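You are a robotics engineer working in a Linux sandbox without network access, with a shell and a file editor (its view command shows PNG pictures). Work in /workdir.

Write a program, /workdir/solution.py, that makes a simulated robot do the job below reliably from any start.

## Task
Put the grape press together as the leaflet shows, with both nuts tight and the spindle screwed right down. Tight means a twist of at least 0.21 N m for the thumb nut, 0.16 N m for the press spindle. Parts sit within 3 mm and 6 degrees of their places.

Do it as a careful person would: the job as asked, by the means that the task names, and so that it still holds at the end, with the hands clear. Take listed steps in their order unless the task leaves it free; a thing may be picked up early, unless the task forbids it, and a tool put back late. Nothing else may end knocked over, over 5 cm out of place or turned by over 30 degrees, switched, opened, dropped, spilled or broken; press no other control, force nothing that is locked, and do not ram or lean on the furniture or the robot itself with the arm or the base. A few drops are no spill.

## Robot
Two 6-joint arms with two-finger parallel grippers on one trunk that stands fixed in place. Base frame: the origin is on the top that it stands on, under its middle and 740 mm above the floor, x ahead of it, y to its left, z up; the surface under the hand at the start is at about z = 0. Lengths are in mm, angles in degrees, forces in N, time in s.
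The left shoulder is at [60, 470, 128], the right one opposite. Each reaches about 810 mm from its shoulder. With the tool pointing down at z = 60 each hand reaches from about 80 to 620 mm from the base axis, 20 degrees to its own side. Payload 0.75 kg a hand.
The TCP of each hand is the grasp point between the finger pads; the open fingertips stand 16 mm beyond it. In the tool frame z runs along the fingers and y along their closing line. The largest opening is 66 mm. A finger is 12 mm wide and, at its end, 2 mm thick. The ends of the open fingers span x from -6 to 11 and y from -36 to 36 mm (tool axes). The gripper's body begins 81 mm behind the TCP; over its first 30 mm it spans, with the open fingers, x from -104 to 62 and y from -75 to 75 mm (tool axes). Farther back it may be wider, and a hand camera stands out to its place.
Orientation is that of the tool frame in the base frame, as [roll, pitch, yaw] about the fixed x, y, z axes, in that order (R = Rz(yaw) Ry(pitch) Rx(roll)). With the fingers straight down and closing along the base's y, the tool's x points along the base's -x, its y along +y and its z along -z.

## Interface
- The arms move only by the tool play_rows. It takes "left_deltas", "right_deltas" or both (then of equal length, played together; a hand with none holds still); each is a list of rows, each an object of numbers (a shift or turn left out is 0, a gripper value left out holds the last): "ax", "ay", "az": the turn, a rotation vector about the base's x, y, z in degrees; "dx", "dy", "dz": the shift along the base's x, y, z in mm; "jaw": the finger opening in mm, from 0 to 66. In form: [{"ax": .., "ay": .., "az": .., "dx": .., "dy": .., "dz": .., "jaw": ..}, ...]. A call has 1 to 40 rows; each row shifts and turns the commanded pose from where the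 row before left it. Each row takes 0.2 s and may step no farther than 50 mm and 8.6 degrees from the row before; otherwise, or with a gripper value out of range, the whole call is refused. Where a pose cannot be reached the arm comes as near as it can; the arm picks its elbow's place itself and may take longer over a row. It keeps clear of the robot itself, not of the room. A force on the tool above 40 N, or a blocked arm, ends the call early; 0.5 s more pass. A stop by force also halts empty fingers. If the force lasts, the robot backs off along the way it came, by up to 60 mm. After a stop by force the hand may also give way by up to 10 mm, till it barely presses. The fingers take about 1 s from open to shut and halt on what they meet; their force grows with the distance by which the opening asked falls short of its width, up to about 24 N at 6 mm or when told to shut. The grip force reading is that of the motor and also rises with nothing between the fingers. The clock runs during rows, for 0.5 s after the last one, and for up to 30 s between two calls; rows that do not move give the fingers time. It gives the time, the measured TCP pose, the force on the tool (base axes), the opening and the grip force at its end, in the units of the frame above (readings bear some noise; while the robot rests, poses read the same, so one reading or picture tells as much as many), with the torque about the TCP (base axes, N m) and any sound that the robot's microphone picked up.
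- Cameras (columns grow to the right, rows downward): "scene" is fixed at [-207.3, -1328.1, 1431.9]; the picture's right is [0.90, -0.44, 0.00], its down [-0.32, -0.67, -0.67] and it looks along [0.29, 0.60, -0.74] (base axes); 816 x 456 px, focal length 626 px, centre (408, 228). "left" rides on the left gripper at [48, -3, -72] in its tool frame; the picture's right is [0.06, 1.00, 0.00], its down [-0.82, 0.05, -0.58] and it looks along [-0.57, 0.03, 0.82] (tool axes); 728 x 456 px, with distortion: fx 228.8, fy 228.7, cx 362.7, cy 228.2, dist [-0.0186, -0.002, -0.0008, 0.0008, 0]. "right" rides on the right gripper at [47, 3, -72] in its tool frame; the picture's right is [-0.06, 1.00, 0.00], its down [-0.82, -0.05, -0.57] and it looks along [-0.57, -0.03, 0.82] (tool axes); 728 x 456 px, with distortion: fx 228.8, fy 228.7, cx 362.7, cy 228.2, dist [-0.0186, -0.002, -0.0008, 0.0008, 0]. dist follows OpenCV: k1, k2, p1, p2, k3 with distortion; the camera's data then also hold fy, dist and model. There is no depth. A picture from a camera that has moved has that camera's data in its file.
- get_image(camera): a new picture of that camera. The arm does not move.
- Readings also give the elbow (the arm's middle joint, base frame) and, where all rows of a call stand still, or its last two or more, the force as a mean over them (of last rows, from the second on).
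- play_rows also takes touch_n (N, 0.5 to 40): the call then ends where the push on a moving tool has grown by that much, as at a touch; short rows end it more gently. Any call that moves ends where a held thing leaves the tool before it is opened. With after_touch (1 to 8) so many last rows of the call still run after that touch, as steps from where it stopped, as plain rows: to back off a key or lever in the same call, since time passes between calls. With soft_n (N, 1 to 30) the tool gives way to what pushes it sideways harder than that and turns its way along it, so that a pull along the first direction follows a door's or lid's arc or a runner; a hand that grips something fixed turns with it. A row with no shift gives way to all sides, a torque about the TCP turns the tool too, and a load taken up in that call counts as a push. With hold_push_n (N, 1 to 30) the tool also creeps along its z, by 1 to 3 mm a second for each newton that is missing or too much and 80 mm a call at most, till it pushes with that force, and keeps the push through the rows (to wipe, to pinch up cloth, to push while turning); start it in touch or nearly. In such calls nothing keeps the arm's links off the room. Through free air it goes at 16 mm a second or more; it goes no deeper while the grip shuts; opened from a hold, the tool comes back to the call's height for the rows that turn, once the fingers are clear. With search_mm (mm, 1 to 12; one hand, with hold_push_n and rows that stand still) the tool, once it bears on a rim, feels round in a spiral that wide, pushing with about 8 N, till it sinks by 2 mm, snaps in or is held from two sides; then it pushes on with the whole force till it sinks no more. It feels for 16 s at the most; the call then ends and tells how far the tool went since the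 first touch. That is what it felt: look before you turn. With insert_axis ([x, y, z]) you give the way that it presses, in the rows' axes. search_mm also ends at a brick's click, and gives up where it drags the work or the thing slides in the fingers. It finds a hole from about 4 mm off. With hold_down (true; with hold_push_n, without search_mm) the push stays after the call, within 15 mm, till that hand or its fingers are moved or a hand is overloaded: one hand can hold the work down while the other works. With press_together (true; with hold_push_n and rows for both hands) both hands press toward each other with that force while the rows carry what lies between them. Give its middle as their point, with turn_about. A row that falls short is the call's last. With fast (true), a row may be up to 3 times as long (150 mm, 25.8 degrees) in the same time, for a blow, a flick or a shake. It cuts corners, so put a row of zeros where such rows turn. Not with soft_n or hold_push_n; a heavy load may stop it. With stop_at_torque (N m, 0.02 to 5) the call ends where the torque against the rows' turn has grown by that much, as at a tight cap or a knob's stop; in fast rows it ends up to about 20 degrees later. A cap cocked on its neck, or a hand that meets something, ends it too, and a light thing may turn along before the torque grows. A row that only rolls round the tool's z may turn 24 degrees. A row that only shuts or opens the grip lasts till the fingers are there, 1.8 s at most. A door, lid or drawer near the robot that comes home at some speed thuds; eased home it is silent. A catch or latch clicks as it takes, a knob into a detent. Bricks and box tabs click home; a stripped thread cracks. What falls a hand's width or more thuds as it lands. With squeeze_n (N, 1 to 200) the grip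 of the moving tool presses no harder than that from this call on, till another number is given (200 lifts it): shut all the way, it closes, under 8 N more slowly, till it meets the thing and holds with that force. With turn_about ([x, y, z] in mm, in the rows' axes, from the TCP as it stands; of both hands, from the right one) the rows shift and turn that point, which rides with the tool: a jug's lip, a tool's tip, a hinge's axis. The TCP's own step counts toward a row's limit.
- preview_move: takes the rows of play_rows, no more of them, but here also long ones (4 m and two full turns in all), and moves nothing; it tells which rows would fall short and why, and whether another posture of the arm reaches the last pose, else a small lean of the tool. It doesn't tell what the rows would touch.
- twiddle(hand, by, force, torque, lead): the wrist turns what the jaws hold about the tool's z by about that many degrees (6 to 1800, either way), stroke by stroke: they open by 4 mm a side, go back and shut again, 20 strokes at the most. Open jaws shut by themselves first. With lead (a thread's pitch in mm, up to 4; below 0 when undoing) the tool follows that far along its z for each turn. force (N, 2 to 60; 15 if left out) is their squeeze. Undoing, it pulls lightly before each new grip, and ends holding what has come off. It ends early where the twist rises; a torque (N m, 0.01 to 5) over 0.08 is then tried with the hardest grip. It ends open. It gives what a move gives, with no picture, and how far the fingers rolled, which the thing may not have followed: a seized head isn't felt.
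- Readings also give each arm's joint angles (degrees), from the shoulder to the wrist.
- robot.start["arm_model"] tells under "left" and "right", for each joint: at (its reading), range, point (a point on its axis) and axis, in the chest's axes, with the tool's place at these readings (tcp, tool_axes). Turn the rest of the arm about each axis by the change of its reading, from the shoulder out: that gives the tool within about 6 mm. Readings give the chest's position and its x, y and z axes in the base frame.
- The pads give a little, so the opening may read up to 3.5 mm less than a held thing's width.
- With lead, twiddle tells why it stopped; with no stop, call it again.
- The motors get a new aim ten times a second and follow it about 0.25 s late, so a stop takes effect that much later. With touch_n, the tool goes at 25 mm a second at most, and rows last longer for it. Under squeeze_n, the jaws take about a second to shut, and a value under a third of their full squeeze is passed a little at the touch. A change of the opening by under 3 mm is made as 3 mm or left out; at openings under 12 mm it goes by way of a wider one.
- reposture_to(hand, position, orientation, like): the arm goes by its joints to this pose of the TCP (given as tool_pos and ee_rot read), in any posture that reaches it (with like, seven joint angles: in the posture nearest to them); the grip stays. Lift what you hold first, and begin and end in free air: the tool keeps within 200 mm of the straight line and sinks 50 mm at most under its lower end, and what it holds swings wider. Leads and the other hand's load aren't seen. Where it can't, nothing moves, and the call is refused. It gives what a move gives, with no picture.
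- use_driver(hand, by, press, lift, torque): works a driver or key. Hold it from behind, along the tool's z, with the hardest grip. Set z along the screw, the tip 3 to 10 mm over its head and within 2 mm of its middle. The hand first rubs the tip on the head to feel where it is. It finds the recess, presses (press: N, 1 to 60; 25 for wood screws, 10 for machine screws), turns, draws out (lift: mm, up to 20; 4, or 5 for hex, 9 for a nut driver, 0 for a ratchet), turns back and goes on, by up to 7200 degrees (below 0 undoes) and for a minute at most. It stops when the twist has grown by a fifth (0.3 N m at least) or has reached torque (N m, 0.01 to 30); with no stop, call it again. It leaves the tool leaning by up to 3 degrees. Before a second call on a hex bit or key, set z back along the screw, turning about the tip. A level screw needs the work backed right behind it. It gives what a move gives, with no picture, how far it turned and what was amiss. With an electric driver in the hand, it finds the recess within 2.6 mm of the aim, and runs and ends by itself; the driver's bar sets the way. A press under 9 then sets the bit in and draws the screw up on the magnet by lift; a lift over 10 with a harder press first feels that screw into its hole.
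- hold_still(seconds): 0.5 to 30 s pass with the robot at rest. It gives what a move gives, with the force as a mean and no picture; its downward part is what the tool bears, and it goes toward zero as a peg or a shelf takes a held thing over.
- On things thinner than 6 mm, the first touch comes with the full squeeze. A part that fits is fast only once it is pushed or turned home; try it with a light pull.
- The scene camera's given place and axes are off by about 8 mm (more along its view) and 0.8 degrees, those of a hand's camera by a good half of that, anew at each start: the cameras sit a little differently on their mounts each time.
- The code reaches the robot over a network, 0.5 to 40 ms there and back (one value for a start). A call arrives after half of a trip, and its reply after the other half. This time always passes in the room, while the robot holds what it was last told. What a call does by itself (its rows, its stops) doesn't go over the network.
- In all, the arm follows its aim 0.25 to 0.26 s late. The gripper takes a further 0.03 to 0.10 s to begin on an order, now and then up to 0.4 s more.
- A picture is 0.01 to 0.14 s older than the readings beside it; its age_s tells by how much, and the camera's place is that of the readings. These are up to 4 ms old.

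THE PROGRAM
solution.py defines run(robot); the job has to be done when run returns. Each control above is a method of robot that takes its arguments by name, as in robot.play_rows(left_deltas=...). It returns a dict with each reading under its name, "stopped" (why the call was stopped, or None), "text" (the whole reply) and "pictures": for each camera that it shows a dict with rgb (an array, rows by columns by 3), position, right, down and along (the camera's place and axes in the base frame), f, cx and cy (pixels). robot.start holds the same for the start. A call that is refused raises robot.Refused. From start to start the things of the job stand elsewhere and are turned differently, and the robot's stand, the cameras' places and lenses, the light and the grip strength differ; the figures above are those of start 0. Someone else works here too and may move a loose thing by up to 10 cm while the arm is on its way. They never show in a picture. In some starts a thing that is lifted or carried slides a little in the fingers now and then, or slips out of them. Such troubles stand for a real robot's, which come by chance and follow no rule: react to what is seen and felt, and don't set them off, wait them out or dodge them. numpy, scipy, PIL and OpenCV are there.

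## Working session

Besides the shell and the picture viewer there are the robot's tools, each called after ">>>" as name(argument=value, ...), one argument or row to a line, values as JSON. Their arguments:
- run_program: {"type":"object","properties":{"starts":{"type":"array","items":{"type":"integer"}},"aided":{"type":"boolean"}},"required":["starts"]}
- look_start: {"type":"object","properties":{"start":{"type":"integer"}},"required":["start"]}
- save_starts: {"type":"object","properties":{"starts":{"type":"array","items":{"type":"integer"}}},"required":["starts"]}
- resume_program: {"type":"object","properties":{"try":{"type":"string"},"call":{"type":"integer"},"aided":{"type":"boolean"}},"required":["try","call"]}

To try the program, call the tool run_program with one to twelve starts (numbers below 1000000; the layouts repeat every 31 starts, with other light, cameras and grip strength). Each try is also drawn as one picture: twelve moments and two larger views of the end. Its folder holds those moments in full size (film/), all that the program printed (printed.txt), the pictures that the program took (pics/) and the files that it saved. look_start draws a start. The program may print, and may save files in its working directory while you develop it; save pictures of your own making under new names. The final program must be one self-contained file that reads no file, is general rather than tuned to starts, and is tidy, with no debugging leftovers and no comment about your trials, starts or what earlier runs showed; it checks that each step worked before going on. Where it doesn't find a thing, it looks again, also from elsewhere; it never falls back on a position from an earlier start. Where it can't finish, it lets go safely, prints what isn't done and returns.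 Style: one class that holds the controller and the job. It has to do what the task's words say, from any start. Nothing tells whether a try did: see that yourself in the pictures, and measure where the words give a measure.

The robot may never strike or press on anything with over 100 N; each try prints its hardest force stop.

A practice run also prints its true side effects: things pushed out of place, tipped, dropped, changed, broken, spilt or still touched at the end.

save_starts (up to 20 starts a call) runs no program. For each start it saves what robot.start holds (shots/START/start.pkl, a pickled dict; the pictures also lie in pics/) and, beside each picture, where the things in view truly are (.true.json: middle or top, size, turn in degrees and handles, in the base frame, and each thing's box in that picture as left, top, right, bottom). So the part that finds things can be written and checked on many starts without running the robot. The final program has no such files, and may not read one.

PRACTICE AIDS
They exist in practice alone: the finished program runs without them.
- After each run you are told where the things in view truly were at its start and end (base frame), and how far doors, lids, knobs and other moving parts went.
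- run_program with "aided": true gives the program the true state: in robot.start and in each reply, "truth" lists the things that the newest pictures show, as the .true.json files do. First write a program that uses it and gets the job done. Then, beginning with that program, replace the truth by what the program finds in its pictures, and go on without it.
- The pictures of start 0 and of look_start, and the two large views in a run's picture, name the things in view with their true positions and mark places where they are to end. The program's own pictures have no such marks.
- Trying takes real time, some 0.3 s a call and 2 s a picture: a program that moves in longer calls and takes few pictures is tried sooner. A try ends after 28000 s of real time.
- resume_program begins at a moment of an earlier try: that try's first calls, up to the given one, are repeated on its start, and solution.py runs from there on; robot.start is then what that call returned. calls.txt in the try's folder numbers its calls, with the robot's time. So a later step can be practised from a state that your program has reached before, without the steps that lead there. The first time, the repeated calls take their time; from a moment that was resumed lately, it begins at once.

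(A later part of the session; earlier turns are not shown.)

```bash
cd /workdir/src; cat a_geo.py b_shape.py e_hand.py
```

```text
"""Puts the grape press together with two arms, guided by the hand cameras.

Lengths are in mm and angles in degrees. A pose is a 4x4 matrix, in the base frame unless said otherwise.
"""
from contextlib import suppress
from functools import cache
from itertools import chain, product
from types import SimpleNamespace as Record

import cv2
import numpy as np
from scipy.optimize import least_squares, linear_sum_assignment
from scipy.spatial.transform import Rotation


# ---------------------------------------------------------------- poses

def frame(place=(0, 0, 0), turn=(0, 0, 0)):
    pose = np.eye(4)
    pose[:3, :3] = cv2.Rodrigues(np.radians(np.array(turn, float)))[0]
    pose[:3, 3] = place
    return pose


def shift(x=0.0, y=0.0, z=0.0):
    return frame((x, y, z))


def about(axis, angle):
    """The turn about the x, y or z axis (0, 1, 2); an array of angles gives an array of poses."""
    pose = np.zeros(np.shape(angle) + (4, 4)) + np.eye(4)
    i, j = (axis + 1) % 3, (axis + 2) % 3
    pose[..., i, i] = pose[..., j, j] = np.cos(np.radians(angle))
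    pose[..., j, i] = np.sin(np.radians(angle))
    pose[..., i, j] = -pose[..., j, i]
    return pose


def pointing(yaw, lean=0.0):
    """A tool that points down, its camera facing yaw and its fingers swung toward there by lean."""
    return about(2, yaw) @ about(1, 180 - lean)


def inverse(pose):
    return np.linalg.inv(pose)


def carry(pose, points):
    return np.asarray(points, float) @ np.swapaxes(pose[..., :3, :3], -1, -2) + (
        pose[..., None, :3, 3] if np.ndim(points) > 1 else pose[..., :3, 3])


def twist(pose):
    """A pose as its shift and its rotation vector."""
    return np.concatenate([pose[..., :3, 3], Rotation.from_matrix(pose[..., :3, :3]).as_rotvec(degrees=True)], -1)


def between(a, b, share):
    turn = frame(turn=share * twist(inverse(a) @ b)[3:])
    return shift(*(share * (b[:3, 3] - a[:3, 3]))) @ a @ turn


def level(pose):
    """The pose set down flat on the table."""
    return shift(*pose[:2, 3]) @ about(2, heading(pose[:, 0]))


def heading(vector):
    return np.degrees(np.arctan2(vector[1], vector[0]))


def tilt(pose):
    return np.degrees(np.arccos(np.clip(pose[2, 2], -1, 1)))


def wrapped(angle, period=360):
    return (angle + period / 2) % period - period / 2


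def length(vectors):
    return np.linalg.norm(vectors, axis=-1)


def apart(a, b):
    """The level distance between two poses."""
    return length(a[:2, 3] - b[:2, 3])


# ---------------------------------------------------------------- the arm
# Joints: waist, shoulder, elbow, forearm roll, wrist pitch, wrist roll.

SHOULDER = {"left": shift(60, 470, 128), "right": shift(60, -470, 128)}
UPPER_ARM, FOREARM, HAND = shift(60, 0, 300), shift(300), shift(200) @ about(1, 90)
JOINT_LOW = {"left": np.array([-75, -95, 24, -120, 15, -168]), "right": np.array([-64, -95, 24, -120, 15, -168])}
JOINT_HIGH = {"left": np.array([64, 66, 165, 120, 121, 168]), "right": np.array([75, 66, 165, 120, 121, 168])}
JOINT_MIDDLE = np.array([0, 10, 70, 0, 90, 0])
# Friction and weight keep a joint off its aim. These are first guesses at the aim's lead while a joint turns back and on,
# and what each mm of reach adds to it, and a heavy part in the hand to that.
LEAD = np.array([[-0.13, -1.0, -0.7, -0.15, -0.3, -0.2], [0.13, -0.2, -0.1, 0.15, 0.15, 0.2]])
LEAD_PER_MM, LOAD_PER_MM = np.array([[[-0.0024], [0]], [[-0.0014], [-0.0007]]]) * (0, 1, 0, 0, 0, 0)
SMALLEST_TURN = np.array([0.04, 0.1, 0.06, 0.25, 0.3, 0.25])
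# A calibration holds six joint offsets, six joint gains, the shoulder's shift and the camera's twist.
CALIBRATION_SPREAD = np.r_[1.5, 1.5, 1.5, 4, 2, 4, [0.006] * 6, 1.5, 1.5, 1.5, 4, 4, 10, 0.5, 0.5, 0.5]


def links(side, joints):
    """The poses of the elbow, the wrist and the tool."""
    q = np.moveaxis(np.asarray(joints, float), -1, 0)
    elbow = SHOULDER[side] @ about(2, q[0]) @ about(1, q[1]) @ UPPER_ARM @ about(1, q[2] - 90)
    wrist = elbow @ about(0, q[3]) @ FOREARM @ about(1, q[4])
    return elbow, wrist, wrist @ about(0, q[5]) @ HAND


def solve(side, tool):
    """The joint angles of a tool pose; beyond reach they are those of the stretched arm."""
    wrist = inverse(SHOULDER[side]) @ tool @ inverse(HAND)
    x, y, z = wrist[:3, 3]
    out, upper, fore = np.hypot(x, y), length(UPPER_ARM[:3, 3]), FOREARM[0, 3]
    span = np.hypot(out, z)
    rise = np.arctan2(z, out) + np.arccos(np.clip((upper ** 2 + span ** 2 - fore ** 2) / (2 * upper * span), -1, 1))
    shoulder = heading(UPPER_ARM[[0, 2], 3]) - np.degrees(rise)
    pitch = -heading((out - upper * np.cos(rise), z - upper * np.sin(rise)))
    m = (about(2, heading((x, y))) @ about(1, pitch)).T @ wrist
    return np.array([heading((x, y)), shoulder, pitch - shoulder + 90, heading((-m[2, 0], m[1, 0])),
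                     np.degrees(np.arccos(np.clip(m[0, 0], -1, 1))), heading((m[0, 2], m[0, 1]))])


def joint_room(side, joints):
    return np.minimum(joints - JOINT_LOW[side], JOINT_HIGH[side] - joints).min(-1)


def joint_errors(joints, calibration):
    return calibration[:6] + calibration[6:12] * (joints - JOINT_MIDDLE)


def true_links(side, joints, calibration):
    return [shift(*calibration[12:15]) @ pose for pose in links(side, joints + joint_errors(joints, calibration))]


def rows_between(pose, goal):
    """Rows that lead from one commanded pose to another, rounded as the robot does it, and the pose they end in."""
    def step():
        return np.r_[goal[:3, 3] - pose[:3, 3], twist(goal @ inverse(pose))[3:]]

    rows = []
    for parts in range(int(max(length(step().reshape(2, 3)) / (49, 8.5))) + 1, 0, -1):
        row = np.r_[(step()[:3] / parts).round(1), (step()[3:] / parts).round(2)]
        pose = frame(pose[:3, 3] + row[:3], row[3:]) @ shift(*-pose[:3, 3]) @ pose
        rows.append(dict(zip(("dx", "dy", "dz", "ax", "ay", "az"), row.tolist())))
    return rows, pose


def calibrated(mounts, sightings):
    """The calibration of each arm and the pan's pose that best explain the sightings of the pan and the fingers.

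    A sighting is a side, its joints (None for the fingers), the pose in the camera frame and its weights."""
    def unpack(values):
        return {"left": values[:21], "right": values[21:42]}, shift(*values[42:44]) @ about(2, values[44])

    def misses(values):
        calibrations, pan = unpack(values)
        cameras = {side: mounts[side] @ frame(own[15:18], own[18:]) for side, own in calibrations.items()}
        errors = [values[:42] / np.tile(CALIBRATION_SPREAD, 2)]
        for (side, of_pan), (joints, seen, weights) in groups.items():
            pose = cameras[side] @ seen
            if of_pan:
                pose = inverse(pan) @ true_links(side, joints, calibrations[side])[2] @ pose
            error = (weights @ twist(inverse(pose))[..., None])[..., 0]
            errors.append((error / (1 + np.square(error).sum(1, keepdims=True) / 30) ** 0.35).ravel())
        return np.concatenate(errors)

    groups, start = {}, np.zeros(45)
    for side, joints, seen, weights in sightings:
        groups.setdefault((side, joints is not None), []).append((joints, seen, weights))
        if joints is not None:
            pan = links(side, joints)[2] @ mounts[side] @ seen
            start[42:] = *pan[:2, 3], heading(pan[:, 0])
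    groups = {key: [np.array(column) for column in zip(*rows)] for key, rows in groups.items()}
    return unpack(least_squares(misses, start, x_scale=np.r_[np.tile(CALIBRATION_SPREAD, 2), 5, 5, 1], ftol=1e-5).x)


# ---------------------------------------------------------------- solids
# A solid is (pose, half sizes, bore): a box where bore is None, else a drum or tube about its z.

def box(x, y, z, pose=np.eye(4)):
    """A box between the given pairs of coordinates."""
    span = np.array([x, y, z], float)
    return pose @ frame(span.mean(1)), np.ptp(span, axis=1) / 2, None


def drum(radius, z, pose=np.eye(4), bore=0.0):
    return box((-radius, radius), (-radius, radius), z, pose)[:2] + (bore,)


def placed(pose, solids):
    return [(pose @ own, half, bore) for own, half, bore in solids]


def gaps(points, solids, horizon=80.0):
    """Each point's distance from the nearest solid, up to the horizon; below zero inside one."""
    nearest = np.full(len(points), horizon)
    low, high = points.min(0) - horizon, points.max(0) + horizon
    for pose, half, bore in solids:
        extent = np.abs(pose[:3, :3]) @ half
        if (pose[:3, 3] + extent < low).any() or (pose[:3, 3] - extent > high).any():
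            continue
        local = np.abs(pose[:3, :3].T @ (points - pose[:3, 3]).T)
        out = local - half[:, None]
        if bore is not None:
            radius = np.hypot(local[0], local[1])
            out = np.stack([np.maximum(radius - half[0], bore - radius) if bore else radius - half[0], out[2]])
        nearest = np.minimum(nearest, np.sqrt((np.maximum(out, 0) ** 2).sum(0)) + np.minimum(out.max(0), 0))
    return nearest


def hidden(eye, points, solids):
    """Which points a solid hides from the eye."""
    distance = length(eye - points)
    rays = (eye - points) / distance[:, None]
    along, blocked = np.full(len(points), 1.0), np.zeros(len(points), bool)
    for _ in range(18):
        gap = gaps(points + np.minimum(along, distance)[:, None] * rays, solids)
        blocked |= gap < -0.05
        along += np.maximum(gap, 1 + 0.12 * along)
    return blocked


# ---------------------------------------------------------------- edges
# Edges are rows of a point and the unit tangent there.

def line(a, b, step=2.5):
    a, b = np.array(a, float), np.array(b, float)
    size = length(b - a)
    along = np.linspace(min(1.5 / size, 0.25), 1 - min(1.5 / size, 0.25), int(np.clip(size / step, 3, 30)))
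    return np.c_[a + along[:, None] * (b - a), np.tile((b - a) / size, (len(along), 1))]


def circle(radius, z, x=0.0, y=0.0):
    angle = np.linspace(0, 2 * np.pi, int(np.clip(2.5 * radius, 12, 90)), endpoint=False)
    cos, sin = np.cos(angle), np.sin(angle)
    return np.c_[x + radius * cos, y + radius * sin, 0 * cos + z, -sin, cos, 0 * cos]


def rectangle(x, y, z):
    corners = [(x, y, z), (-x, y, z), (-x, -y, z), (x, -y, z)]
    return np.vstack([line(corners[k - 1], corners[k]) for k in range(4)])


def uprights(x, y, z):
    return np.vstack([line((i * x, j * y, z[0]), (i * x, j * y, z[1])) for i, j in product((-1, 1), (-1, 1))])


def moved(pose, edges):
    return np.c_[carry(pose, edges[:, :3]), edges[:, 3:] @ pose[:3, :3].T]


def flanks(solid, eye):
    """The two straight outlines of a drum as the eye sees it."""
    pose, (radius, _, half), _ = solid
    x, y, _ = carry(inverse(pose), eye)
    spread = np.degrees(np.arccos(min(radius / np.hypot(x, y), 1)))
    side = line((radius, 0, -half), (radius, 0, half))
    return np.vstack([moved(pose @ about(2, heading((x, y)) + turn), side) for turn in (-spread, spread)])


def outline(centre, radius, eye):
    """A ball as the eye sees it."""
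    x, y, z = eye - centre
    return moved(shift(*centre) @ about(2, heading((x, y))) @ about(1, heading((z, np.hypot(x, y)))), circle(radius, 0))


# ---------------------------------------------------------------- shapes

def shape(solids, edges, drums=(), balls=(), period=0, patch=None):
    """A thing's solids and what shows of it: sharp edges, the flanks of drums and the outlines of balls.

    It looks the same after a turn by period about its z (0: by any). The patch is a tint, a height and the
    flat figure by which it is found on the table."""
    return Record(solids=list(solids), edges=np.vstack(edges), drums=list(drums), balls=list(balls), period=period,
                  patch=patch, rest=np.eye(4), holes=None, thread=None)


def joined(members):
    """Several shapes, each given with its pose, as one."""
    return shape([solid for own, pose in members for solid in placed(pose, own.solids)],
                 [moved(pose, own.edges) for own, pose in members],
                 [solid for own, pose in members for solid in placed(pose, own.drums)],
                 [(carry(pose, centre), radius) for own, pose in members for centre, radius in own.balls])


def visible_edges(own, eye):
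    edges = np.vstack([own.edges] + [flanks(solid, eye) for solid in own.drums]
                      + [outline(centre, radius, eye) for centre, radius in own.balls])
    return edges[~hidden(eye, edges[:, :3], own.solids)]


# ---------------------------------------------------------------- the hand and its grasps
# Balls are rows of a centre and a radius.

PAD, TIPS = np.array([3.5, 0, 10]), np.array([2.5, 0, 16])   # the middle of the pads and of their ends, in the tool frame
CAMERA, WIDE = np.array([48, 0, -72]), 66.0
FINGER_SECTIONS = np.array([(-70, -22, 22, 9, 28), (-45, -30, 28, 6, 25), (-20, -15, 17, 3, 16), (0, -7, 12.5, 1, 8),
                            (16, -2, 9.5, 0, 2.2)])   # at each z: from x, to x, from y, to y
BODY = np.array([(x, y, -92, 13) for x in (-17, 17) for y in range(-68, 69, 17)]
                + [(x, y, -104, 21) for x in (-50, -72, -94) for y in (-12, 12)]
                + [(52, 0, -86, 17), (62, 0, -108, 24), (-45, 0, -135, 32), (0, 0, -135, 45), (0, 0, -190, 42)], float)
FOREARM_BALLS = np.array([(x, 0, 0, 36) for x in range(0, 300, 40)], float)
ROBOT = [drum(52, (0, 900))] + [drum(radius, (0, top), shift(60, side * 470))
                                for side in (-1, 1) for radius, top in ((118, 45), (92, 120), (82, 165))]


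@cache
def hand_balls(gap):
    """The hand, with a margin that grows toward the wrist."""
    balls = []
    for z in (16, 10, 3, -5, -14, -24, -35, -46, -58, -70):
        x0, x1, y0, y1 = (np.interp(z, FINGER_SECTIONS[:, 0], column) for column in FINGER_SECTIONS.T[1:])
        balls += [(x, side * (gap / 2 + y), z, 0)
                  for x, y, side in product(np.linspace(x0, x1, 2 + int((x1 - x0) / 14)), (y0, y1), (-1, 1))]
    balls = np.vstack([balls, BODY])
    balls[:, 3] += np.clip(-0.05 * balls[:, 2], 0, 5)
    return balls


def hand_solids(gap):
    return [box((-115, 75), (-82, 82), (-190, -75))] + [
        box((x0, x1), (-gap / 2 - y, gap / 2 + y), z) for x0, x1, y, z in ((-30, 28, 28, (-75, -20)), (-15, 17, 16, (-20, 0)),
                                                                          (-7, 13, 8, (0, 16)))]


def skin(solids):
    """Balls of no radius along the solids' outer lines."""
    balls = []
    for pose, (x, y, z), bore in solids:
        edges = [circle(x, height)[::2] for height in np.linspace(-z, z, 2 + int(z / 7))] if bore is not None else [
            rectangle(x, y, -z)[::2], rectangle(x, y, z)[::2], uprights(x, y, (-z, z))[::4]]
        balls.append(carry(pose, np.vstack(edges)[:, :3]))
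    return np.pad(np.vstack(balls), ((0, 0), (0, 1)))


def room(poses, balls, solids, table=True):
    """For each pose, how far the balls that ride on it are from the solids and from the table."""
    points = carry(poses, balls[:, :3])
    nearest = gaps(points.reshape(-1, 3), solids).reshape(points.shape[:-1])
    return ((np.minimum(nearest, points[..., 2]) if table else nearest) - balls[:, 3]).min(-1)


def fits_in(own, pose, others):
    """Whether a shape can be at this pose among the other solids, given how roughly they are known."""
    return bool(room(pose, skin(own.solids), [*others, *ROBOT], table=False) > -9)


def grasp(point, width, yaw=0, lean=0, roll=0, cost=0.0):
    """The pads' middle at a point of a part, with the hand leaning about the closing line and rolled across it."""
    return Record(pose=shift(*point) @ pointing(yaw, lean) @ about(0, roll) @ shift(*-PAD), width=width, lean=lean,
                  cost=cost + abs(lean) / 20 + (lean < 0) * 0.3)


def leaning(x, y, tips, width, leans, yaw=0, cost=0.0):
    """Grasps whose fingertips reach down to the height tips."""
    return [grasp((x, y, tips + 6 * (np.cos(np.radians(lean)) + np.sin(np.radians(abs(lean))))), width, yaw, lean, cost=cost)
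            for lean in leans]


LEANS = (0, 10, 20, 30, 42, -12, -24, -36, -46)
MAKESHIFT = 7   # the cost of a grasp that holds a part too loosely to fit it, and only serves to move it out of a corner
# At a lean of about -28 the hand's camera looks along a stave and cannot see it tip.
STAVE.grasps = (leaning(0, 0, 71, 12, (*LEANS[:6], -17, -42)) + leaning(0, 0, 78, 12, (0, 10), cost=1.5)
                + leaning(0, 0, 71, 12, (-24, -34), cost=2.5) + leaning(0, 0, 68, 12, (48, 60, -48, -60), cost=1.0)
                + leaning(0, 0, 73, 28, (*LEANS[:6], -19, -36), 90, cost=1.0) + leaning(0, 0, 73, 28, (-27,), 90, cost=3.5)
                + leaning(0, -4, 68, 28, (48, 60), 90, cost=1.0) + leaning(0, 4, 68, 28, (-48, -60), 90, cost=1.0))
DRAIN.grasps = leaning(0, 0, 16, 17, LEANS)
PLATE.grasps = leaning(0, 0, 60, 34, LEANS)
HOOP.grasps = leaning(0, 74.6, 9.5, 19, LEANS) + leaning(0, -74.6, 9.5, 19, LEANS)
BEAM.grasps = leaning(0, 0, 4, 32, (*LEANS, 25, 36))
BEAM.grasps += [hold for yaw in (30, 60, 120, 150) for hold in leaning(0, 0, 20, 28, LEANS[:4], yaw, MAKESHIFT)]
NUT.grasps = leaning(0, 0, 4, 30, LEANS) + leaning(0, 0, 4, 30, (3, 6), cost=3)
# The spindle is taken by its bar. The grasps on its shank serve to move it out of a corner.
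SPINDLE.grasps = [grasp((0, -26, BAR_HEIGHT), 9, yaw, lean, side * roll, cost=(yaw < 0) * 0.7)
                  for yaw, lean, roll, side in product((90, -90), (0, 20, -20), (52, 66, 90, 115, 128), (-1, 1))
                  if lean <= 0 or roll <= 90]
SPINDLE.grasps += [grasp((0, 0, 38), 11.5, 0, side * lean, roll)
                   for (lean, roll), side in product([*product((90, 112), (0, -20, 20, -38, 38)), (130, -25), (130, 25), (142, 0)], (-1, 1))]
# Threads: the heights at which a part begins to screw and is down; the fingertips' height on it, with its slack; the width at
# which it is turned; how far the fingers open and lift between strokes; and the twist in N m at which it is tight.
NUT.thread = Record(start=176, seat=NUT_SEAT, pitch=1.25, turns=6, grip=6.8, slack=1.8, width=30, opening=40, lift=0, tight=0.21)
SPINDLE.thread = Record(start=139.5, seat=SPINDLE_SEAT, pitch=2.0, turns=7, grip=65, slack=4, width=26, opening=45, lift=24, tight=0.16)


def camera_on(target, distance, turn):
    """The tool pose with this turn from which the camera sees the target well above the fingers."""
    return shift(*(target - carry(turn, CAMERA + distance * np.array([-0.12, 0, 1])))) @ turn


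def symmetries(own):
    """The turns that leave a shape as it was."""
    turns = [about(2, turn) for turn in range(0, 360, own.period or 15)]
    return turns + [turn @ shift(z=90) @ about(0, 180) for turn in turns if own is STAVE]


def target(base, seat, depth):
    """A place for a part: its seat on a base (None: the table) and how deep it enters there."""
    return Record(base=base, seat=seat, depth=depth)


def seat_of(place):
    return place.seat if place.base is None else place.base.pose @ place.seat


# Views of the pan for the calibration: swing, lean and roll of the hand, and the camera's distance.
PAN_VIEWS = ((0, 15, 0, 330), (-40, 25, 60, 330), (0, 15, 120, 310), (0, 35, 0, 360), (40, 25, -60, 330), (0, 15, -120, 310),
             (0, 0, -20, 290), (60, 25, 0, 340), (-60, 25, 20, 340), (0, 10, 75, 300), (0, 10, -75, 300), (0, 25, 0, 420))


Setback = RuntimeError   # a step went wrong; it may be tried again
MOST_TRIES = 12   # in a row that bring no progress


def rest_of(own):
    """The pose in which a shape is put down on the table."""
    return SPINDLE_REST if own is SPINDLE else np.eye(4)


def looks_of(own):
    """The ways in which a loose shape may lie on the table."""
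    return LYING_STAVES if own is STAVE else [LYING_SPINDLE] if own is SPINDLE else [own]


STOCK = (("right", "rack", RACK), ("left", "rack", RACK), ("left", "hoop", HOOP), ("left", "beam", BEAM),
         ("left", "thumb nut", NUT), ("left", "thumb nut", NUT), ("right", "pressing plate", PLATE),
         ("right", "block", BLOCK), ("right", "spindle", SPINDLE), ("right", "drain board", DRAIN))
```

```bash
cd /workdir/src; cat f_move.py g_look.py
```

```text
class Assembler:
    """Drives both arms, keeps track of the things on the table and does the job."""

    def __init__(self, robot):
        self.robot, self.random = robot, np.random.default_rng(1)
        self.things, self.pan, self.wanted, self.wall = [], None, list(STOCK), 590
        self.unknown = [box((100, 800), (-700, 700), (0, 195)), box((640, 900), (-450, 450), (0, 270))]   # yet to be seen
        self.arms = {side: Record(side=side, outward=np.sign(pose[1, 3]), calibration=np.zeros(21), lead=LEAD.copy(),
                                  aim=None, sure=False, held=None, grip=None, parked=False, watching=False, shots=[])
                     for side, pose in SHOULDER.items()}
        self.sense(robot.start)
        for arm in self.arms.values():
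            picture = robot.start["pictures"][arm.side]
            camera = frame(picture["position"])
            camera[:3, :3] = Rotation.from_matrix(np.c_[picture["right"], picture["down"], picture["along"]]).as_matrix()
            arm.mount = inverse(links(arm.side, arm.joints)[2]) @ camera

    # ------------------------------------------------------------ moving

    def sense(self, reply):
        for side, arm in self.arms.items():
            reading = frame(reply[f"{side}_tool_pos"])
            reading[:3, :3] = Rotation.from_euler("xyz", reply[f"{side}_ee_rot"], degrees=True).as_matrix()
            arm.joints, arm.gap, arm.torque = solve(side, reading), reply[f"{side}_finger_gap"], reply[f"{side}_ft_torque"]
        return reply

    def tool(self, arm, joints=None):
        return true_links(arm.side, arm.joints if joints is None else joints, arm.calibration)[2]

    def posture(self, arm, tool, give=0.0, point=PAD):
        """The joints that put the tool at this pose, or None. To reach it, it may lean by give about its point."""
        spot = carry(tool, point)
        outward = shift(*spot) @ about(2, heading(spot - SHOULDER[arm.side][:3, 3]))
        for lean in np.linspace(0, give, int(np.ceil(give / 2)) + 1):
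            joints = solve(arm.side, shift(*-arm.calibration[12:15]) @ outward @ about(1, -lean) @ inverse(outward) @ tool)
            joints -= joint_errors(joints, arm.calibration)
            if joint_room(arm.side, joints) >= 0:
                return joints
        return None

    def reaching(self, arm, tool, give=0.0, point=PAD):
        if (joints := self.posture(arm, tool, give, point)) is None:
            raise Setback("a place is out of reach")
        return joints

    def other(self, arm):
        return self.arms["left" if arm.side == "right" else "right"]

    def laden(self, arm):
        return arm.held is not None and arm.held.name not in ("stave", "thumb nut")

    def leads(self, arm, joints):
        return arm.lead + (LEAD_PER_MM + self.laden(arm) * LOAD_PER_MM) * apart(links(arm.side, joints)[2], SHOULDER[arm.side])

    def idle_aim(self, arm, joints):
        """The aim that leaves the arm at rest at these joints."""
        return np.clip(joints + self.leads(arm, joints).mean(0), JOINT_LOW[arm.side] - 0.5, JOINT_HIGH[arm.side] + 0.5)

    def take_aim(self, arm):
        """Makes the commanded pose known again, by commanding the one that the arm is in. For free air only."""
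        aim = self.idle_aim(arm, arm.joints)
        pose = links(arm.side, aim)[2]
        try:
            self.sense(self.robot.reposture_to(hand=arm.side, position=pose[:3, 3].tolist(), orientation=Rotation.from_matrix(
                pose[:3, :3]).as_euler("xyz", degrees=True).tolist()))
        except self.robot.Refused:
            arm.aim = aim if arm.aim is None else arm.aim
        else:
            arm.aim, arm.sure = aim, True

    def send(self, arm, aims, jaw=None, **options):
        """Commands the jaw if it is given, then the joints to these aims, one a row; tells whether the rows ran to their end."""
        rows, command = [] if jaw is None else [{"jaw": float(jaw)}], links(arm.side, arm.aim)[2]
        for aim in aims:
            more, command = rows_between(command, links(arm.side, aim)[2])
            rows += more
        arm.aim = solve(arm.side, command)
        for first in range(0, len(rows), 40):
            reply = self.sense(self.robot.play_rows(**{f"{arm.side}_deltas": rows[first:first + 40]}, **options))
            if reply["stopped"] or "out of reach" in reply["text"]:
                arm.aim, arm.sure = arm.joints.copy(), False
                return False
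        return True

    def play(self, arm, path, learn=False, rest=False, **options):
        """Takes the joints along a path. Each joint's aim leads it by its friction and by its sag.

        With learn the leads are bettered by how far the joints fall short; with rest the arm is kept from creeping on."""
        resting, aims, way = arm.joints.copy(), [arm.aim], np.zeros(6)
        for joints in path:
            go, (back, on) = np.abs(joints - resting) > SMALLEST_TURN, self.leads(arm, joints)
            way[go], resting[go] = np.sign(joints - resting)[go], joints[go]
            aims.append(np.where(go, joints + np.where(way > 0, on, back), aims[-1]))
        ran = self.send(arm, aims[1:] + rest * [aims[-1], aims[-1], self.idle_aim(arm, resting)], **options)
        if ran and learn:
            lesson = np.array([way < 0, way > 0]) * np.clip(resting - arm.joints, -1, 1)
            arm.lead = LEAD + np.clip(0.9 * (arm.lead - LEAD) + 0.45 * lesson, -1.5, 1.5)
        return ran

    def relax(self, arm):
        """Stops pressing on what the hand touches."""
        self.send(arm, [self.idle_aim(arm, arm.joints)])

    def paced(self, arm, start, goal, step):
        """The shares of a way, one for each row, at so many mm a row, with a gentle start and end."""
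        tools = links(arm.side, np.linspace(start, goal, 9))[2]
        moves = twist(inverse(tools[:-1]) @ tools[1:])
        count = int(np.ceil(max(length(moves[:, :3]).sum() / step, length(moves[:, 3:]).sum() / 7, 1)))
        if count < 3:
            return np.linspace(0, 1, count + 1)[1:]
        return np.r_[np.linspace(0.5 / count, 1 - 0.5 / count, count), 1 - 0.12 / count, 1]

    def glide(self, arm, goal, step=12.0, rest=False):
        """Moves the tool in a straight line to these joints."""
        ends = links(arm.side, [arm.joints, goal])[2]
        return self.play(arm, [solve(arm.side, between(*ends, share)) for share in self.paced(arm, arm.joints, goal, step)], rest=rest)

    def spare_wrist(self, arm, joints, point, slack):
        """The joints, but with wrist joints left alone that are within slack, since they move in jerks.

        The first three joints make up for it at the tool's point."""
        spared = np.where((np.abs(joints - arm.joints) < slack) & (np.arange(6) > 2), arm.joints, joints)
        for _ in range(3):
            spots = carry(self.tool(arm, spared + 0.01 * np.eye(4, 6, -1)), point)
            spared[:3] += np.linalg.solve((spots[1:] - spots[0]).T / 0.01, carry(self.tool(arm, joints), point) - spots[0])
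        return spared if joint_room(arm.side, spared) > -0.6 else joints

    def settle(self, arm, joints, tolerance=1.5, point=PAD):
        for _ in range(4):
            goal = self.spare_wrist(arm, joints, point, 1.0)
            if (goal[3:] == arm.joints[3:]).all() and length(
                    carry(self.tool(arm, goal), point) - carry(self.tool(arm), point)) < tolerance:
                break
            self.play(arm, [goal], learn=True)

    def set_jaw(self, arm, opening, **options):
        if abs(opening - arm.gap) > 2:
            self.sense(self.robot.play_rows(**{f"{arm.side}_deltas": [{"jaw": float(opening)}]}, **options))

    # ------------------------------------------------------------ keeping clear

    def solids(self, without=()):
        things = [thing for thing in self.things if not thing.lost or thing.name in ("pan", "rack")]
        return [solid for thing in things if all(thing is not other for other in without) for solid in placed(thing.pose, thing.shape.solids)]

    def obstacles(self, arm, without=()):
        """All but the table that the arm has to keep clear of."""
        return self.solids([*without, arm.held]) + ROBOT + self.unknown + [box((-400, 1200), (self.wall, 1000), (0, 1200))]

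    def other_arm(self, arm):
        other = self.other(arm)
        elbow, _, tool = true_links(other.side, other.joints, other.calibration)
        return [box((-40, 340), (-40, 40), (-40, 40), elbow)] + placed(tool, hand_solids(other.gap))

    def clearance(self, arm, joints, solids):
        elbow, _, tool = true_links(arm.side, joints, arm.calibration)
        balls = hand_balls(round(arm.gap))
        if arm.held:
            balls = np.vstack([balls, skin(placed(arm.grip, arm.held.shape.solids))])
        return np.minimum(room(tool, balls, solids), room(elbow, FOREARM_BALLS, solids))

    def route(self, arm, goal):
        """Postures through which the arm gets to these joints with room to spare, or None."""
        solids, start = self.obstacles(arm) + self.other_arm(arm), arm.joints
        ends = self.tool(arm, np.array([start, goal]))[:, :3, 3]
        spare = self.clearance(arm, np.array([start, goal]), solids) - 1.5
        checked = {}

        def free(a, b, margin):
            if (key := (a.tobytes(), b.tobytes(), margin)) not in checked:
                path = np.linspace(a, b, len(self.paced(arm, a, b, 14)) * 3 // 2 + 2)
                away = length(self.tool(arm, path)[:, None, :3, 3] - ends)
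                needed = np.minimum((spare + margin / 120 * away).min(1), margin)
                checked[key] = all((self.clearance(arm, path[k::4], solids) >= needed[k::4]).all() for k in (2, 0, 1, 3)
                                   if k < len(path))
            return checked[key]

        def raised(joints, angle):
            return np.clip(joints + angle * np.array([0, -1, 0, 0, 0.5, 0]), JOINT_LOW[arm.side], JOINT_HIGH[arm.side])

        def ways_up(joints):
            yield []
            for angle in (6, 12, 20, 30, 42):
                yield [raised(joints, angle)]
                if (above := self.posture(arm, shift(z=7 * angle) @ self.tool(arm, joints), 2 * angle)) is not None:
                    yield [above]

        ways = sorted(product(enumerate(ways_up(start)), enumerate(ways_up(goal))), key=lambda way: way[0][0] + way[1][0])
        plain = [up + down for (_, up), (_, down) in ways]
        odd = [[raised(joints + self.random.normal(size=6) * (6, 6, 12, 0, 10, 15), self.random.uniform(0, 35))
                for joints in (start, goal)] for _ in range(150)]
        for detours, margin in product((plain, odd), (24, 12)):
            for vias in detours:
                stops = [start, *vias, goal]
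                legs = list(zip(stops, stops[1:]))
                if all(free(a, b, margin) for a, b in legs[::2] + legs[1::2]):
                    return stops
        return None

    def travel(self, arm, goal):
        """Goes through free air to these joints, after the other arm has made way.

        A stretched arm that starts fast reads a force that stops it, so it goes slowly with a load and after a stop."""
        if not (self.other(arm).parked or self.other(arm).watching or arm.watching):
            self.park(self.other(arm))
        slowest = 0.25 if self.laden(arm) or not arm.sure else 1
        if not arm.sure:
            self.take_aim(arm)
        stops = self.route(arm, goal)
        if stops is None:
            raise Setback("no free way for the arm")
        arm.parked = False
        path = [a + share * (b - a) for a, b in zip(stops, stops[1:])
                for share in self.paced(arm, a, b, 32 * np.clip((a[2] - 15) / 50, slowest, 1))]
        if not self.play(arm, path, learn=True):
            raise Setback("the arm was stopped on its way")

    def park(self, arm):
        arm.parked = True
        try:
            self.travel(arm, self.posture(arm, shift(290, 420 * arm.outward, 300) @ pointing(-15 * arm.outward)))
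        except Setback:
            arm.parked = False
            raise
        arm.parked = True

    # ------------------------------------------------------------ seeing

    def snap(self, arm):
        picture = self.robot.get_image(camera=arm.side)["pictures"][arm.side]
        return Record(arm=arm, picture=picture, joints=arm.joints, gap=arm.gap)

    def view(self, shot):
        arm, tool = shot.arm, self.tool(shot.arm, shot.joints)
        return make_view(shot.picture, tool @ arm.mount @ frame(arm.calibration[15:18], arm.calibration[18:]), tool, shot.gap)

    def vantage(self, arm, target, distance, swing=0, lean=0, roll=0):
        """Joints from which the camera sees the target, as near to the asked side, lean and roll as can be."""
        facing = heading(np.subtract(target[:2], SHOULDER[arm.side][:2, 3])) + swing
        solids = self.obstacles(arm)
        trials = product((0, 10, -10, 20, -20, 32, -32, 44), (0, 45, -45, 90, -90), (0, 40, 80, 130))
        for more, turn, back in sorted(trials, key=lambda trial: np.abs(trial) @ (1, 0.2, 0.3)):
            joints = self.posture(arm, camera_on(target, distance + back, pointing(facing + turn, lean + more) @ about(2, roll)))
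            if joints is not None and self.clearance(arm, joints, solids) > 25:
                return joints
        raise Setback("no place to look from")

    def look_at(self, arm, target, distance, **stance):
        self.travel(arm, self.vantage(arm, np.array(target, float), distance, **stance))
        if not arm.held:
            self.set_jaw(arm, WIDE)
        return self.snap(arm)

    def survey(self, arm, y):
        """Pictures of a strip of the table on this arm's side."""
        shots = []
        for x in (90, 260, 430, 590):
            with suppress(Setback):
                swing = -heading((x - 60, arm.outward * (y - 470)))
                shots.append(self.look_at(arm, (x, arm.outward * y, 0), 400, swing=swing, lean=(x - 260) / 20))
        return shots

    def see_fingers(self, shots):
        """The best sighting of the fingertips in one arm's pictures, or None. Its camera may be far off along its view."""
        best, seen = Record(match=0.5), None
        for shot, along in product(shots, (0, 5, -5, 10, -10, 15, -15, 20, -20, 26, -26)):
            view = self.view(shot)
            view.free[:] = True
            guess = shift(*along * view.pose[:3, 2]) @ self.tool(shot.arm, shot.joints)
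            result = best_fit(view, finger_shape(shot.gap), guess, (6, 6, 6, 0.3, 0.3, 0.3), 25, enough=0.9)
            if result.match > best.match:
                best, seen = result, (shot.arm.side, None, *sighting(view, result))
            if best.match > 0.9:
                break
        return seen

    def calibrate(self):
        """Works out how the arms and their cameras are truly bent, from the fingertips and from views of the pan."""
        mounts, pan = {side: arm.mount for side, arm in self.arms.items()}, None
        sightings = [seen for arm in self.arms.values() if (seen := self.see_fingers(arm.shots))]

        def update():
            nonlocal pan
            calibrations, pan = calibrated(mounts, sightings)
            for side, arm in self.arms.items():
                arm.calibration = calibrations[side]

        def learn(shot, known):
            view = self.view(shot)
            guesses = [pan] if known else likely_places(view, PAN, 3 if pan is None else 1)
            if pan is not None:
                guesses = [shift(*guess[:3, 3]) @ level(shift(*-pan[:3, 3]) @ pan) for guess in guesses]
            result = max((best_fit(view, PAN, guess, LOOSE, 20) for guess in guesses), key=merit, default=NO_FIT)
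            if result.match < 0.55 or result.share < 0.45:
                return False
            sightings.append((shot.arm.side, shot.joints, *sighting(view, result)))
            update()
            return True

        of_fingers, useful = len(sightings), []
        for arm in self.arms.values():
            good = []
            for swing, lean, roll, distance in PAN_VIEWS:
                with suppress(Setback):
                    middle = (340, -30) if pan is None else pan[:2, 3]
                    shot = self.look_at(arm, (*middle, RING_TOP), distance, swing=swing, lean=lean, roll=roll)
                    good += [shot] * learn(shot, len(good) > 2)
                if len(good) == 8:
                    break
            if len(good) < 4:
                raise Setback("the pan was not found")
            useful += good
        if turn := right_way_round(map(self.view, useful), pan):
            pan = pan @ about(2, turn)
            sightings[of_fingers:] = [(shot.arm.side, shot.joints, *sighting(view, best_fit(view, PAN, pan, LOOSE, 6)))
                                      for shot in useful for view in [self.view(shot)]]
            update()
        self.pan = self.add("pan", PAN, pan)

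    def add(self, name, own, pose, base=None):
        self.things.append(Record(name=name, shape=own, pose=pose, base=base, firm=base is not None, rest=np.eye(4),
                                  lost=False, tried=[]))
        return self.things[-1]

    def relocate(self, thing, pose):
        """Moves a thing in the mind, with all that stands on it."""
        change = pose @ inverse(thing.pose)
        for member in self.things:
            if member is thing or member.base is thing:
                member.pose = change @ member.pose

    def whole(self, thing):
        """A thing with all that is firm on it: these things, and their shape as it stands on the table."""
        members = [member for member in self.things if member is thing or member.base is thing and member.firm]
        return members, joined([(member.shape, thing.rest @ inverse(thing.pose) @ member.pose) for member in members])

    def behold(self, view, thing, doubt=3.0, tries=4, others=()):
        """Fits a thing that stands on the table, with all that is firm on it; gives the fit, or None if it is not seen."""
        (members, own), ground = self.whole(thing), self.grounded(thing) @ inverse(thing.rest)
        tipping = 5.0 if thing.shape is SPINDLE or ground[2, 3] > 1 else max(0.7, doubt / 8)
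        result = best_fit(view, own, ground, (doubt, doubt, max(2.5, doubt / 2), tipping, tipping, doubt / 2), tries,
                          self.solids(members) + list(others))
        enough = 0.43 if thing.shape is SPINDLE else 0.52   # steel and fitted parts show little edge
        if thing is self.pan and result.share > 0.25:
            enough = 0.36 if len(members) > 14 else 0.43
        if result.match < enough or result.share < (0.05 if thing is self.pan else 0.12):
            return None
        result.pose = result.pose @ thing.rest
        return result

    def observe(self, view, thing, doubt=3.0, tries=4):
        if result := self.behold(view, thing, doubt, tries):
            self.relocate(thing, result.pose)
        return result

    def stand_by(self, arm, place):
        """Has the other hand's camera watch the held thing over its place, from the side and from a new one each time."""
        watcher, spot = self.other(arm), carry(seat_of(place), (0, 0, place.depth))
        middle = spot + (carry(place.base.pose, (0, 0, 70)) - spot) / 3
        facing, hand = heading(spot - SHOULDER[watcher.side][:3, 3]), self.other_arm(watcher)
        solids, around = self.obstacles(watcher) + hand, spot + 30 * np.array(list(product((-1, 1), repeat=3)))
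        part = carry(shift(z=place.depth + 9) @ seat_of(place), self.random.choice(arm.held.shape.edges[:, :3], 20))
        stances = []
        for swing, lean, distance in product(range(-75, 76, 15), (35, 45, 55, 65), (250, 290, 330)):
            tool = camera_on(middle, distance, pointing(facing + swing, lean))
            joints = self.posture(watcher, tool)
            if joints is not None and self.clearance(watcher, joints, solids) > 29:
                eye = carry(tool, CAMERA)
                blind = 2 * hidden(eye, around, hand).mean() + hidden(eye, part, hand + self.solids([arm.held])).mean()
                blind += 0.25 * (1 - abs(tool[:2, 0] @ self.tool(arm)[:2, 1]) / length(tool[:2, 0]))
                blind += 0.5 * (watcher.watching and apart(tool, self.tool(watcher)) < 90)
                stances.append((50 * blind + abs(swing) / 6 + abs(lean - 55) / 3 + distance / 8, joints))
        watcher.watching = True
        for _, joints in sorted(stances, key=lambda stance: stance[0])[:4]:
            with suppress(Setback):
                return self.travel(watcher, joints)
        watcher.watching = False

    def candidates(self, shots, own, others, tries=3):
        results = [best_fit(view, own, guess, (15, 15, 3, 1, 1, 10), tries, others, enough=0.72 if tries < 10 else 0.9)
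                   for view in map(self.view, shots) for guess in likely_places(view, own, 3, others)]
        chosen = []
        for result in sorted(results, key=merit, reverse=True):
            if merit(result) > 0.25 and all(apart(result.pose, other.pose) > 20 for other in chosen):
                chosen.append(result)
        return chosen

    def nearest_arm(self, pose):
        return self.arms["left" if pose[1, 3] > 0 else "right"]

    def surveys(self, arm):
        """Sets of pictures of the whole table, strip by strip, from this arm's side on."""
        for side, y in product((arm, self.other(arm)), (330, 140, 520)):
            yield self.survey(side, y)

    def confirm(self, own, guess, others):
        """Looks closely at a shape that seems to be on the table; gives its pose if it is there."""
        distance = 240 + 0.6 * np.ptp(own.edges[:, :3], axis=0).max()
        for swing in (0, self.random.choice((-70, 70))):
            with suppress(Setback):
                view = self.view(self.look_at(self.nearest_arm(guess), carry(guess, (0, 0, own.patch[1])), distance, swing=swing))
                guesses = [guess] + [place for place in likely_places(view, own, 3, others) if apart(place, guess) < 60]
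                result = max((best_fit(view, own, place, (10, 10, 3, 2, 2, 10), 5, others) for place in guesses), key=merit)
                enough = 0.5 if own.patch is RACK.patch else 0.6
                if own is LYING_SPINDLE:   # steel shows little edge
                    enough = 0.38 if len(guesses) > 1 else 0.52
                if merit(result) < enough - 0.12 or abs(result.pose[2, 3]) > 9 or not fits_in(own, result.pose, others):
                    break
                if merit(result) > enough:
                    return result.pose
        return None

    def find(self, arm, looks, outlooks, without=()):
        """Finds one of these shapes on the table, by sets of pictures and most likely on this arm's side; gives it and its pose."""
        others = self.solids(without)
        for shots in outlooks:
            found = [(merit(result) + 0.1 * (self.nearest_arm(result.pose) is arm), own, result.pose)
                     for own in looks for result in self.candidates(shots, own, others)]
            for _, own, guess in sorted(found, key=lambda item: -item[0])[:3]:
                if (pose := self.confirm(own, guess, others)) is not None:
                    return own, pose
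        return None, None

    def find_stray(self, thing, shots):
        """Finds a thing that fell and does not lie flat on the table; gives its shape and its pose."""
        views, near = list(map(self.view, shots)), [other for other in self.things if not other.lost and apart(other.pose, thing.pose) < 330]
        for view in views:
            for other in (other for other in near if other.base is None):
                self.observe(view, other)
            view.distances = edge_distances(view, joined([(other.shape, other.pose) for other in near or [self.pan]]))
        found, others = [], self.solids()
        holes = self.vacant(thing, self.slots() + self.pockets()) if thing.shape is STAVE else []
        guesses = [seat for seat in map(seat_of, holes) if apart(seat, thing.pose) < 50]
        edges = np.vstack([visible_edges(thing.shape, 200 * np.array(eye)) for eye in product((-1, 1), repeat=3)])
        poses = fallen(thing.shape, thing.pose, others, self.random)
        for guess in guesses + climb(views, self.random.choice(edges, 50), poses, self.random):
            results = sorted((best_fit(view, thing.shape, guess, (3, 3, 3, 4, 4, 4), 5, others) for view in views), key=merit)
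            if results[-1] is not NO_FIT and self.vacant(thing, [target(None, results[-1].pose, 0)], -4):
                found.append((sum(map(merit, results[-2:])), results[-1].pose))
        score, pose = max(found, key=lambda item: item[0], default=(0, None))
        return (thing.shape, pose) if score > 1.0 else (None, None)
```

```bash
cd /workdir/dev; cat t3.py; cat ../src/x_dev.py; cat ../src/build.sh; cat sm.py; ls /workdir; ls /workdir/tries 2>/dev/null | tail -20
```

```text
from full import *
def load(run,n):
    d=state(run,n)
    for a in d.arms.values(): vars(a).setdefault('watching',False)
    for t in d.things: vars(t).setdefault('lost',False); vars(t).setdefault('tried',[])
    return d
if __name__=='__main__':
    d=load('030_start0',658)
    print([(t.name,t.firm,t.base is d.pan) for t in d.things if t.name!='stave'])
    sp = d.named('spindle')[0]; sp.pose = sp.pose @ shift(z=2); sp.rest = SPINDLE_REST
    t=time.time()
    pk=d.picks(sp); place=target(d.pan, shift(z=139.5), 38.5); pl=d.places(sp,place)
    p=d.pair(sp,pk,pl,place) or d.stopover(sp,pk,pl,place); print(p and (p.arm.side,p.cost,seat_of(p.place)[:3,3]), time.time()-t)
    d=load('023_start0',82) if os.path.exists('/workdir/runs/023_start0/state82.pkl') else load('022_start0',82)
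    t=time.time();p=d.next_stave();print(p.arm.side,p.cost,p.key,time.time()-t)


# ======== development harness
import pickle, time, traceback, sys, base64, zlib, io, os
np.set_printoptions(linewidth=200, suppress=True, precision=1)
LOG = open('log.txt', 'w')
def say(*a): print(*a, file=LOG, flush=True)
TRACE = open('trace.txt', 'w')
class Rec:
    def __init__(s, r, n=0): s.r = r; s.start = r.start; s.Refused = r.Refused; s.n = n; s.last = r.start; s.truth = {}
    def __getattr__(s, n):
        def f(**k):
            s.n += 1
            try: o = getattr(s.r, n)(**k)
            except s.r.Refused as e: say(s.n, n, 'REFUSED', e); raise
            if n != 'get_image':
                s.last = o; h = k.get('hand') or ('left' if 'left_deltas' in k else 'right'); rows = k.get(h + '_deltas', [])
                print(s.n, n[:5], h[0], len(rows), 'd', np.array([sum(r.get(a, 0) for r in rows) for a in ('dx', 'dy', 'dz', 'ax', 'ay', 'az')]), 'p', np.array(o[h + '_tool_pos']), 'q', np.delete(o[h + '_joint angles'], 2), 'F', o[h + '_force'], 'T', o[h + '_ft_torque'], 'g', o[h + '_finger_gap'], o[h + '_finger_force'], 'STOP' * bool(o.get('stopped')), file=TRACE, flush=True)
                notes = [l for l in o['text'].split('\n') if not l.startswith(('left_', 'right_', 'time', 'chest', 'truth'))]
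                if o.get('stopped') or n != 'play_rows' or any(w in o['text'] for w in ('reach', 'sound', 'hear')): say(s.n, n, (o.get('stopped') or '')[:90], '|', ' '.join(x for x in notes if 'joints allow' not in x)[:300])
            else: s.truth = o.get('truth')
            return o
        return f
SHAPES = {k: v for k, v in globals().items() if isinstance(v, Record) and hasattr(v, 'solids')}
class Pk(pickle.Pickler):
    def persistent_id(s, o): return next((k for k, v in SHAPES.items() if v is o), None)
class Up(pickle.Unpickler):
    def persistent_load(s, k): return SHAPES[k]
_best_fit = best_fit; FITS = []; CUR = Record(n=0)
def best_fit(view, own, guess, spread, tries, *a, **k):
    r = _best_fit(view, own, guess, spread, tries, *a, **k)
    name = next((k for k, v in SHAPES.items() if v is own), 'group')
    if r.pose is not None:
        FITS.append((view.n, own.edges[::1] if name == 'group' else None, name, view.pose, r.pose, r.match, guess))
        if CUR.n: say('    fit', view.n, name, f'{r.match:.2f}/{r.share:.2f}', 'd', twist(inverse(guess) @ r.pose), 'at', r.pose[:3, 3])
    elif CUR.n: say('    fit', view.n, name, 'none')
    return r
class Dev(Assembler):
    def snap(s, arm):
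        shot = super().snap(arm); shot.n = s.robot.n; p = shot.picture
        cv2.imwrite(f'v{shot.n}.png', p['rgb'][..., ::-1]); META[shot.n] = dict(pic={k: v for k, v in p.items() if k != 'rgb'}, side=arm.side, joints=shot.joints, gap=shot.gap, truth=s.robot.truth, grip=arm.grip if arm.held else None)
        return shot
    def view(s, shot):
        v = super().view(shot); v.n = shot.n
        if shot.n in META: META[shot.n].update(camera=v.pose, tool=s.tool(shot.arm, shot.joints))
        return v
    def send(s, arm, aims, **k):
        q0, a0 = arm.joints.copy(), arm.aim.copy(); ok = super().send(arm, aims, **k); r = s.robot.last
        JOINTS.append(dict(n=s.robot.n, side=arm.side, q0=q0, a0=a0, aims=np.array(aims), a=arm.aim.copy(), q=arm.joints.copy(), ok=ok, held=arm.held and arm.held.name, F=r[arm.side + '_force'], T=r[arm.side + '_ft_torque'], opt=k)); return ok
    def mark(s, tag):
        for a in s.arms.values(): a.shots = []
        pickle.dump((META, FITS), open('meta.pkl', 'wb'))
        b = io.BytesIO(); Pk(b).dump({k: v for k, v in vars(s).items() if k != 'robot'}); open(f'state{s.robot.n}.pkl', 'wb').write(b.getvalue())
        say(f'== {tag} call {s.robot.n} t={s.robot.last.get("time", 0):.0f} cpu={time.process_time():.0f}')
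    def pick(s, p):
        say(s.robot.n, 'pick', p.thing.name, p.arm.side, 'at', p.thing.pose[:3, 3], 'w', p.width, 'tilt', round(180 - tilt(p.thing.pose @ p.hold)), 'cost', round(p.cost, 1), 'to', seat_of(p.place)[:3, 3])
        super().pick(p); say(s.robot.n, '  gap', p.arm.gap)
    def sight(s, arm, base):
        r = super().sight(arm, base); t = arm.held
        say(s.robot.n, '  sight', r, 'grip change', twist(shift(*-PAD) @ arm.grip @ inverse(arm.first_grip) @ shift(*PAD)), 'on base', twist(inverse(base.pose) @ t.pose) if base else '', 'tilt', round(tilt(t.pose), 1)); s.truths(t.name.split()[-1], 'pan'); return r
    def truths(s, *names):
        for o in s.robot.truth or []:
            if any(n in o['name'] for n in names): say('      truth', {k: v for k, v in o.items() if k not in ('box', 'size')})
    def line_up(s, arm, j):
        n = s.robot.n; g = super().line_up(arm, j); d = arm.joints.copy(); d[1] = g[1]
        say(s.robot.n, '  line_up', s.robot.n - n, 'calls; miss', (s.tool(arm, d) @ arm.grip - s.tool(arm, g) @ arm.grip)[:3, 3], 'ang', twist(s.tool(arm) @ inverse(s.tool(arm, j)))[3:], 'lead', (arm.lead - LEAD).ravel()); return g
    def height_over(s, arm, p):
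        h = super().height_over(arm, p); say(s.robot.n, f'  height {h:.1f} of {p.depth} off', (s.tool(arm) @ arm.grip - seat_of(p))[:2, 3], 'F', s.robot.last[arm.side + '_force'], 'gap', arm.gap); return h
    def recover(s):
        say(s.robot.n, 'RECOVER'); s.mark('trouble'); s.scene()
        super().recover(); s.mark('recovered')
    def scene(s, *names):
        if s.robot.start.get('truth') is not None:
            cv2.imwrite(f'scene{s.robot.n + 1}.png', s.robot.get_image(camera='scene')['pictures']['scene']['rgb'][..., ::-1]); s.truths(*names)
    def where(s, arm, tag=''):
        r = s.robot.last; P = inverse(s.pan.pose) @ s.tool(arm) @ arm.grip
        say(s.robot.n, tag, 'at', P[:3, 3], 'tilt', round(tilt(P), 1), 'roll', round(arm.joints[5], 1), 'F', r[arm.side + '_force'], 'T', r[arm.side + '_ft_torque'], 'g', arm.gap, r[arm.side + '_finger_force'], 'sound' if 'sound' in r['text'] else '')
    def wind(s, arm, thing, *a, **k):
        q = arm.joints[5]; ran = super().wind(arm, thing, *a, **k); r = s.robot.last; P = inverse(s.pan.pose) @ s.tool(arm) @ shift(z=16)
        say(s.robot.n, f'  wind {q:.0f}>{arm.joints[5]:.0f} {ran} twist {s.wrist_twist(arm):.2f} tips', P[:3, 3], 'F', r[arm.side + '_force'], 'T', r[arm.side + '_ft_torque'], 'g', arm.gap); return ran
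    def gauge(s, arm, thing):
        p = thing.pose; super().gauge(arm, thing); say(s.robot.n, '  gauge', (inverse(s.pan.pose) @ thing.pose)[:3, 3], 'change', twist(inverse(p) @ thing.pose)[[0, 1, 2, 5]])
    def threaded(s, arm, p):
        r = super().threaded(arm, p)
        if arm.held.shape.holes is not None: say(s.robot.n, '  threaded', r, carry(inverse(seat_of(p)) @ arm.held.pose, arm.held.shape.holes).ravel())
        return r
    def stance(s, thing):
        r = super().stance(thing); say(s.robot.n, 'stance', r[0].side, r[2]); return r
    def screw_down(s, t):
        s.mark('on ' + t.name); super().screw_down(t); s.mark(t.name); s.scene('pan')
    def finish(s, p, *a):
        super().finish(p, *a); s.mark(p.thing.name)
META = {}; JOINTS = []
_print = print
def print(*a, **k):
    if 'file' not in k: say('!!', *a)
    _print(*a, **k)
def run(robot):
    d = Dev.__new__(Dev) if STATE else Dev(Rec(robot, RESUME))
    try:
        if STATE:
            vars(d).update(Up(io.BytesIO(zlib.decompress(base64.b64decode(STATE)))).load()); d.robot = Rec(robot, RESUME); CUR.n = 1; vars(d).setdefault('wall', max(590, d.pan.pose[1, 3] + 675))
            for a in d.arms.values(): a.lead = LEAD.copy(); vars(a).setdefault('watching', False); vars(a).setdefault('shots', [])
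            for t in d.things: vars(t).setdefault('lost', False); vars(t).setdefault('tried', [])
            if 'left_tool_pos' in robot.start: d.sense(robot.start)
        script(d)
    except Exception as e:
        say(traceback.format_exc()); print('FAILED', d.robot.n, repr(e))
    finally:
        pickle.dump((META, FITS), open('meta.pkl', 'wb')); pickle.dump(JOINTS, open('joints.pkl', 'wb')); d.mark('end')
#!/bin/bash
# build.sh script.py [run_dir call]  -> development solution.py
cd /workdir/src
cat [a-j]_*.py x_dev.py > ../solution.py
if [ -n "$2" ]; then python -c "
import zlib,base64;print('RESUME=$3;STATE=',repr(base64.b64encode(zlib.compress(open('/workdir/runs/$2/state$3.pkl','rb').read())).decode()))" >> ../solution.py; else echo "RESUME=0;STATE=None" >> ../solution.py; fi
cat $1 >> ../solution.py; python -m py_compile ../solution.py
"""sm.py run : one line per part"""
import sys,re,glob
for r in sys.argv[1:]:
    print('#',r); cur=''; n0=0
    for l in open(glob.glob(f'/workdir/runs/{r}*')[0]+'/log.txt'):
        w=l.split()
        if len(w)>2 and w[1]=='pick':
            m=re.search(r'pick (.*?) (left|right) at.* w ([\d.]+) tilt (\d+) cost ([\d.]+)',l); cur+=f' [{m[1][:5]} {m[2][0]} w{m[3]} t{m[4]} c{m[5]}]'
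        elif len(w)>2 and w[1]=='height': cur+=' '+w[2]
        elif len(w)>2 and w[1]=='line_up': cur+=f' L{w[2]}'
        elif len(w)>2 and w[1]=='sight' and w[2]=='False': cur+=' blind'
        elif len(w)>2 and w[1]=='stance': cur+=f' stance {w[2]} {w[3]}'
        elif len(w)>2 and w[1]=='wind':
            a,b=map(float,w[2].split('>')); cur+= f' tw{w[5]}' if b-a<9 else '' if w[3]=='True' else ' stop'
        elif len(w)>2 and w[1]=='gauge': cur+=' g'+l.split(']')[0].split()[-1]
        elif l.startswith('!!'): cur+=' !!'+l[3:].strip().replace('Setback: ','')
        elif 'stopped' in l and 'torque' not in l and l[0].isdigit(): cur+=f' <{w[0]} '+l.split('):')[-1][:40].strip()+'>'
        elif l.startswith('=='):
            n=int(re.search(r'call (\d+)',l)[1])
            if w[1] not in('trouble','recovered','on'): print(f'{n:4d} +{n-n0:3d} {w[1]:6s} {w[-2]} {w[-1]}',cur[:420]); cur=''; n0=n
__pycache__
dev
pics
runs
shots
solution.py
src
start0
tmp
```

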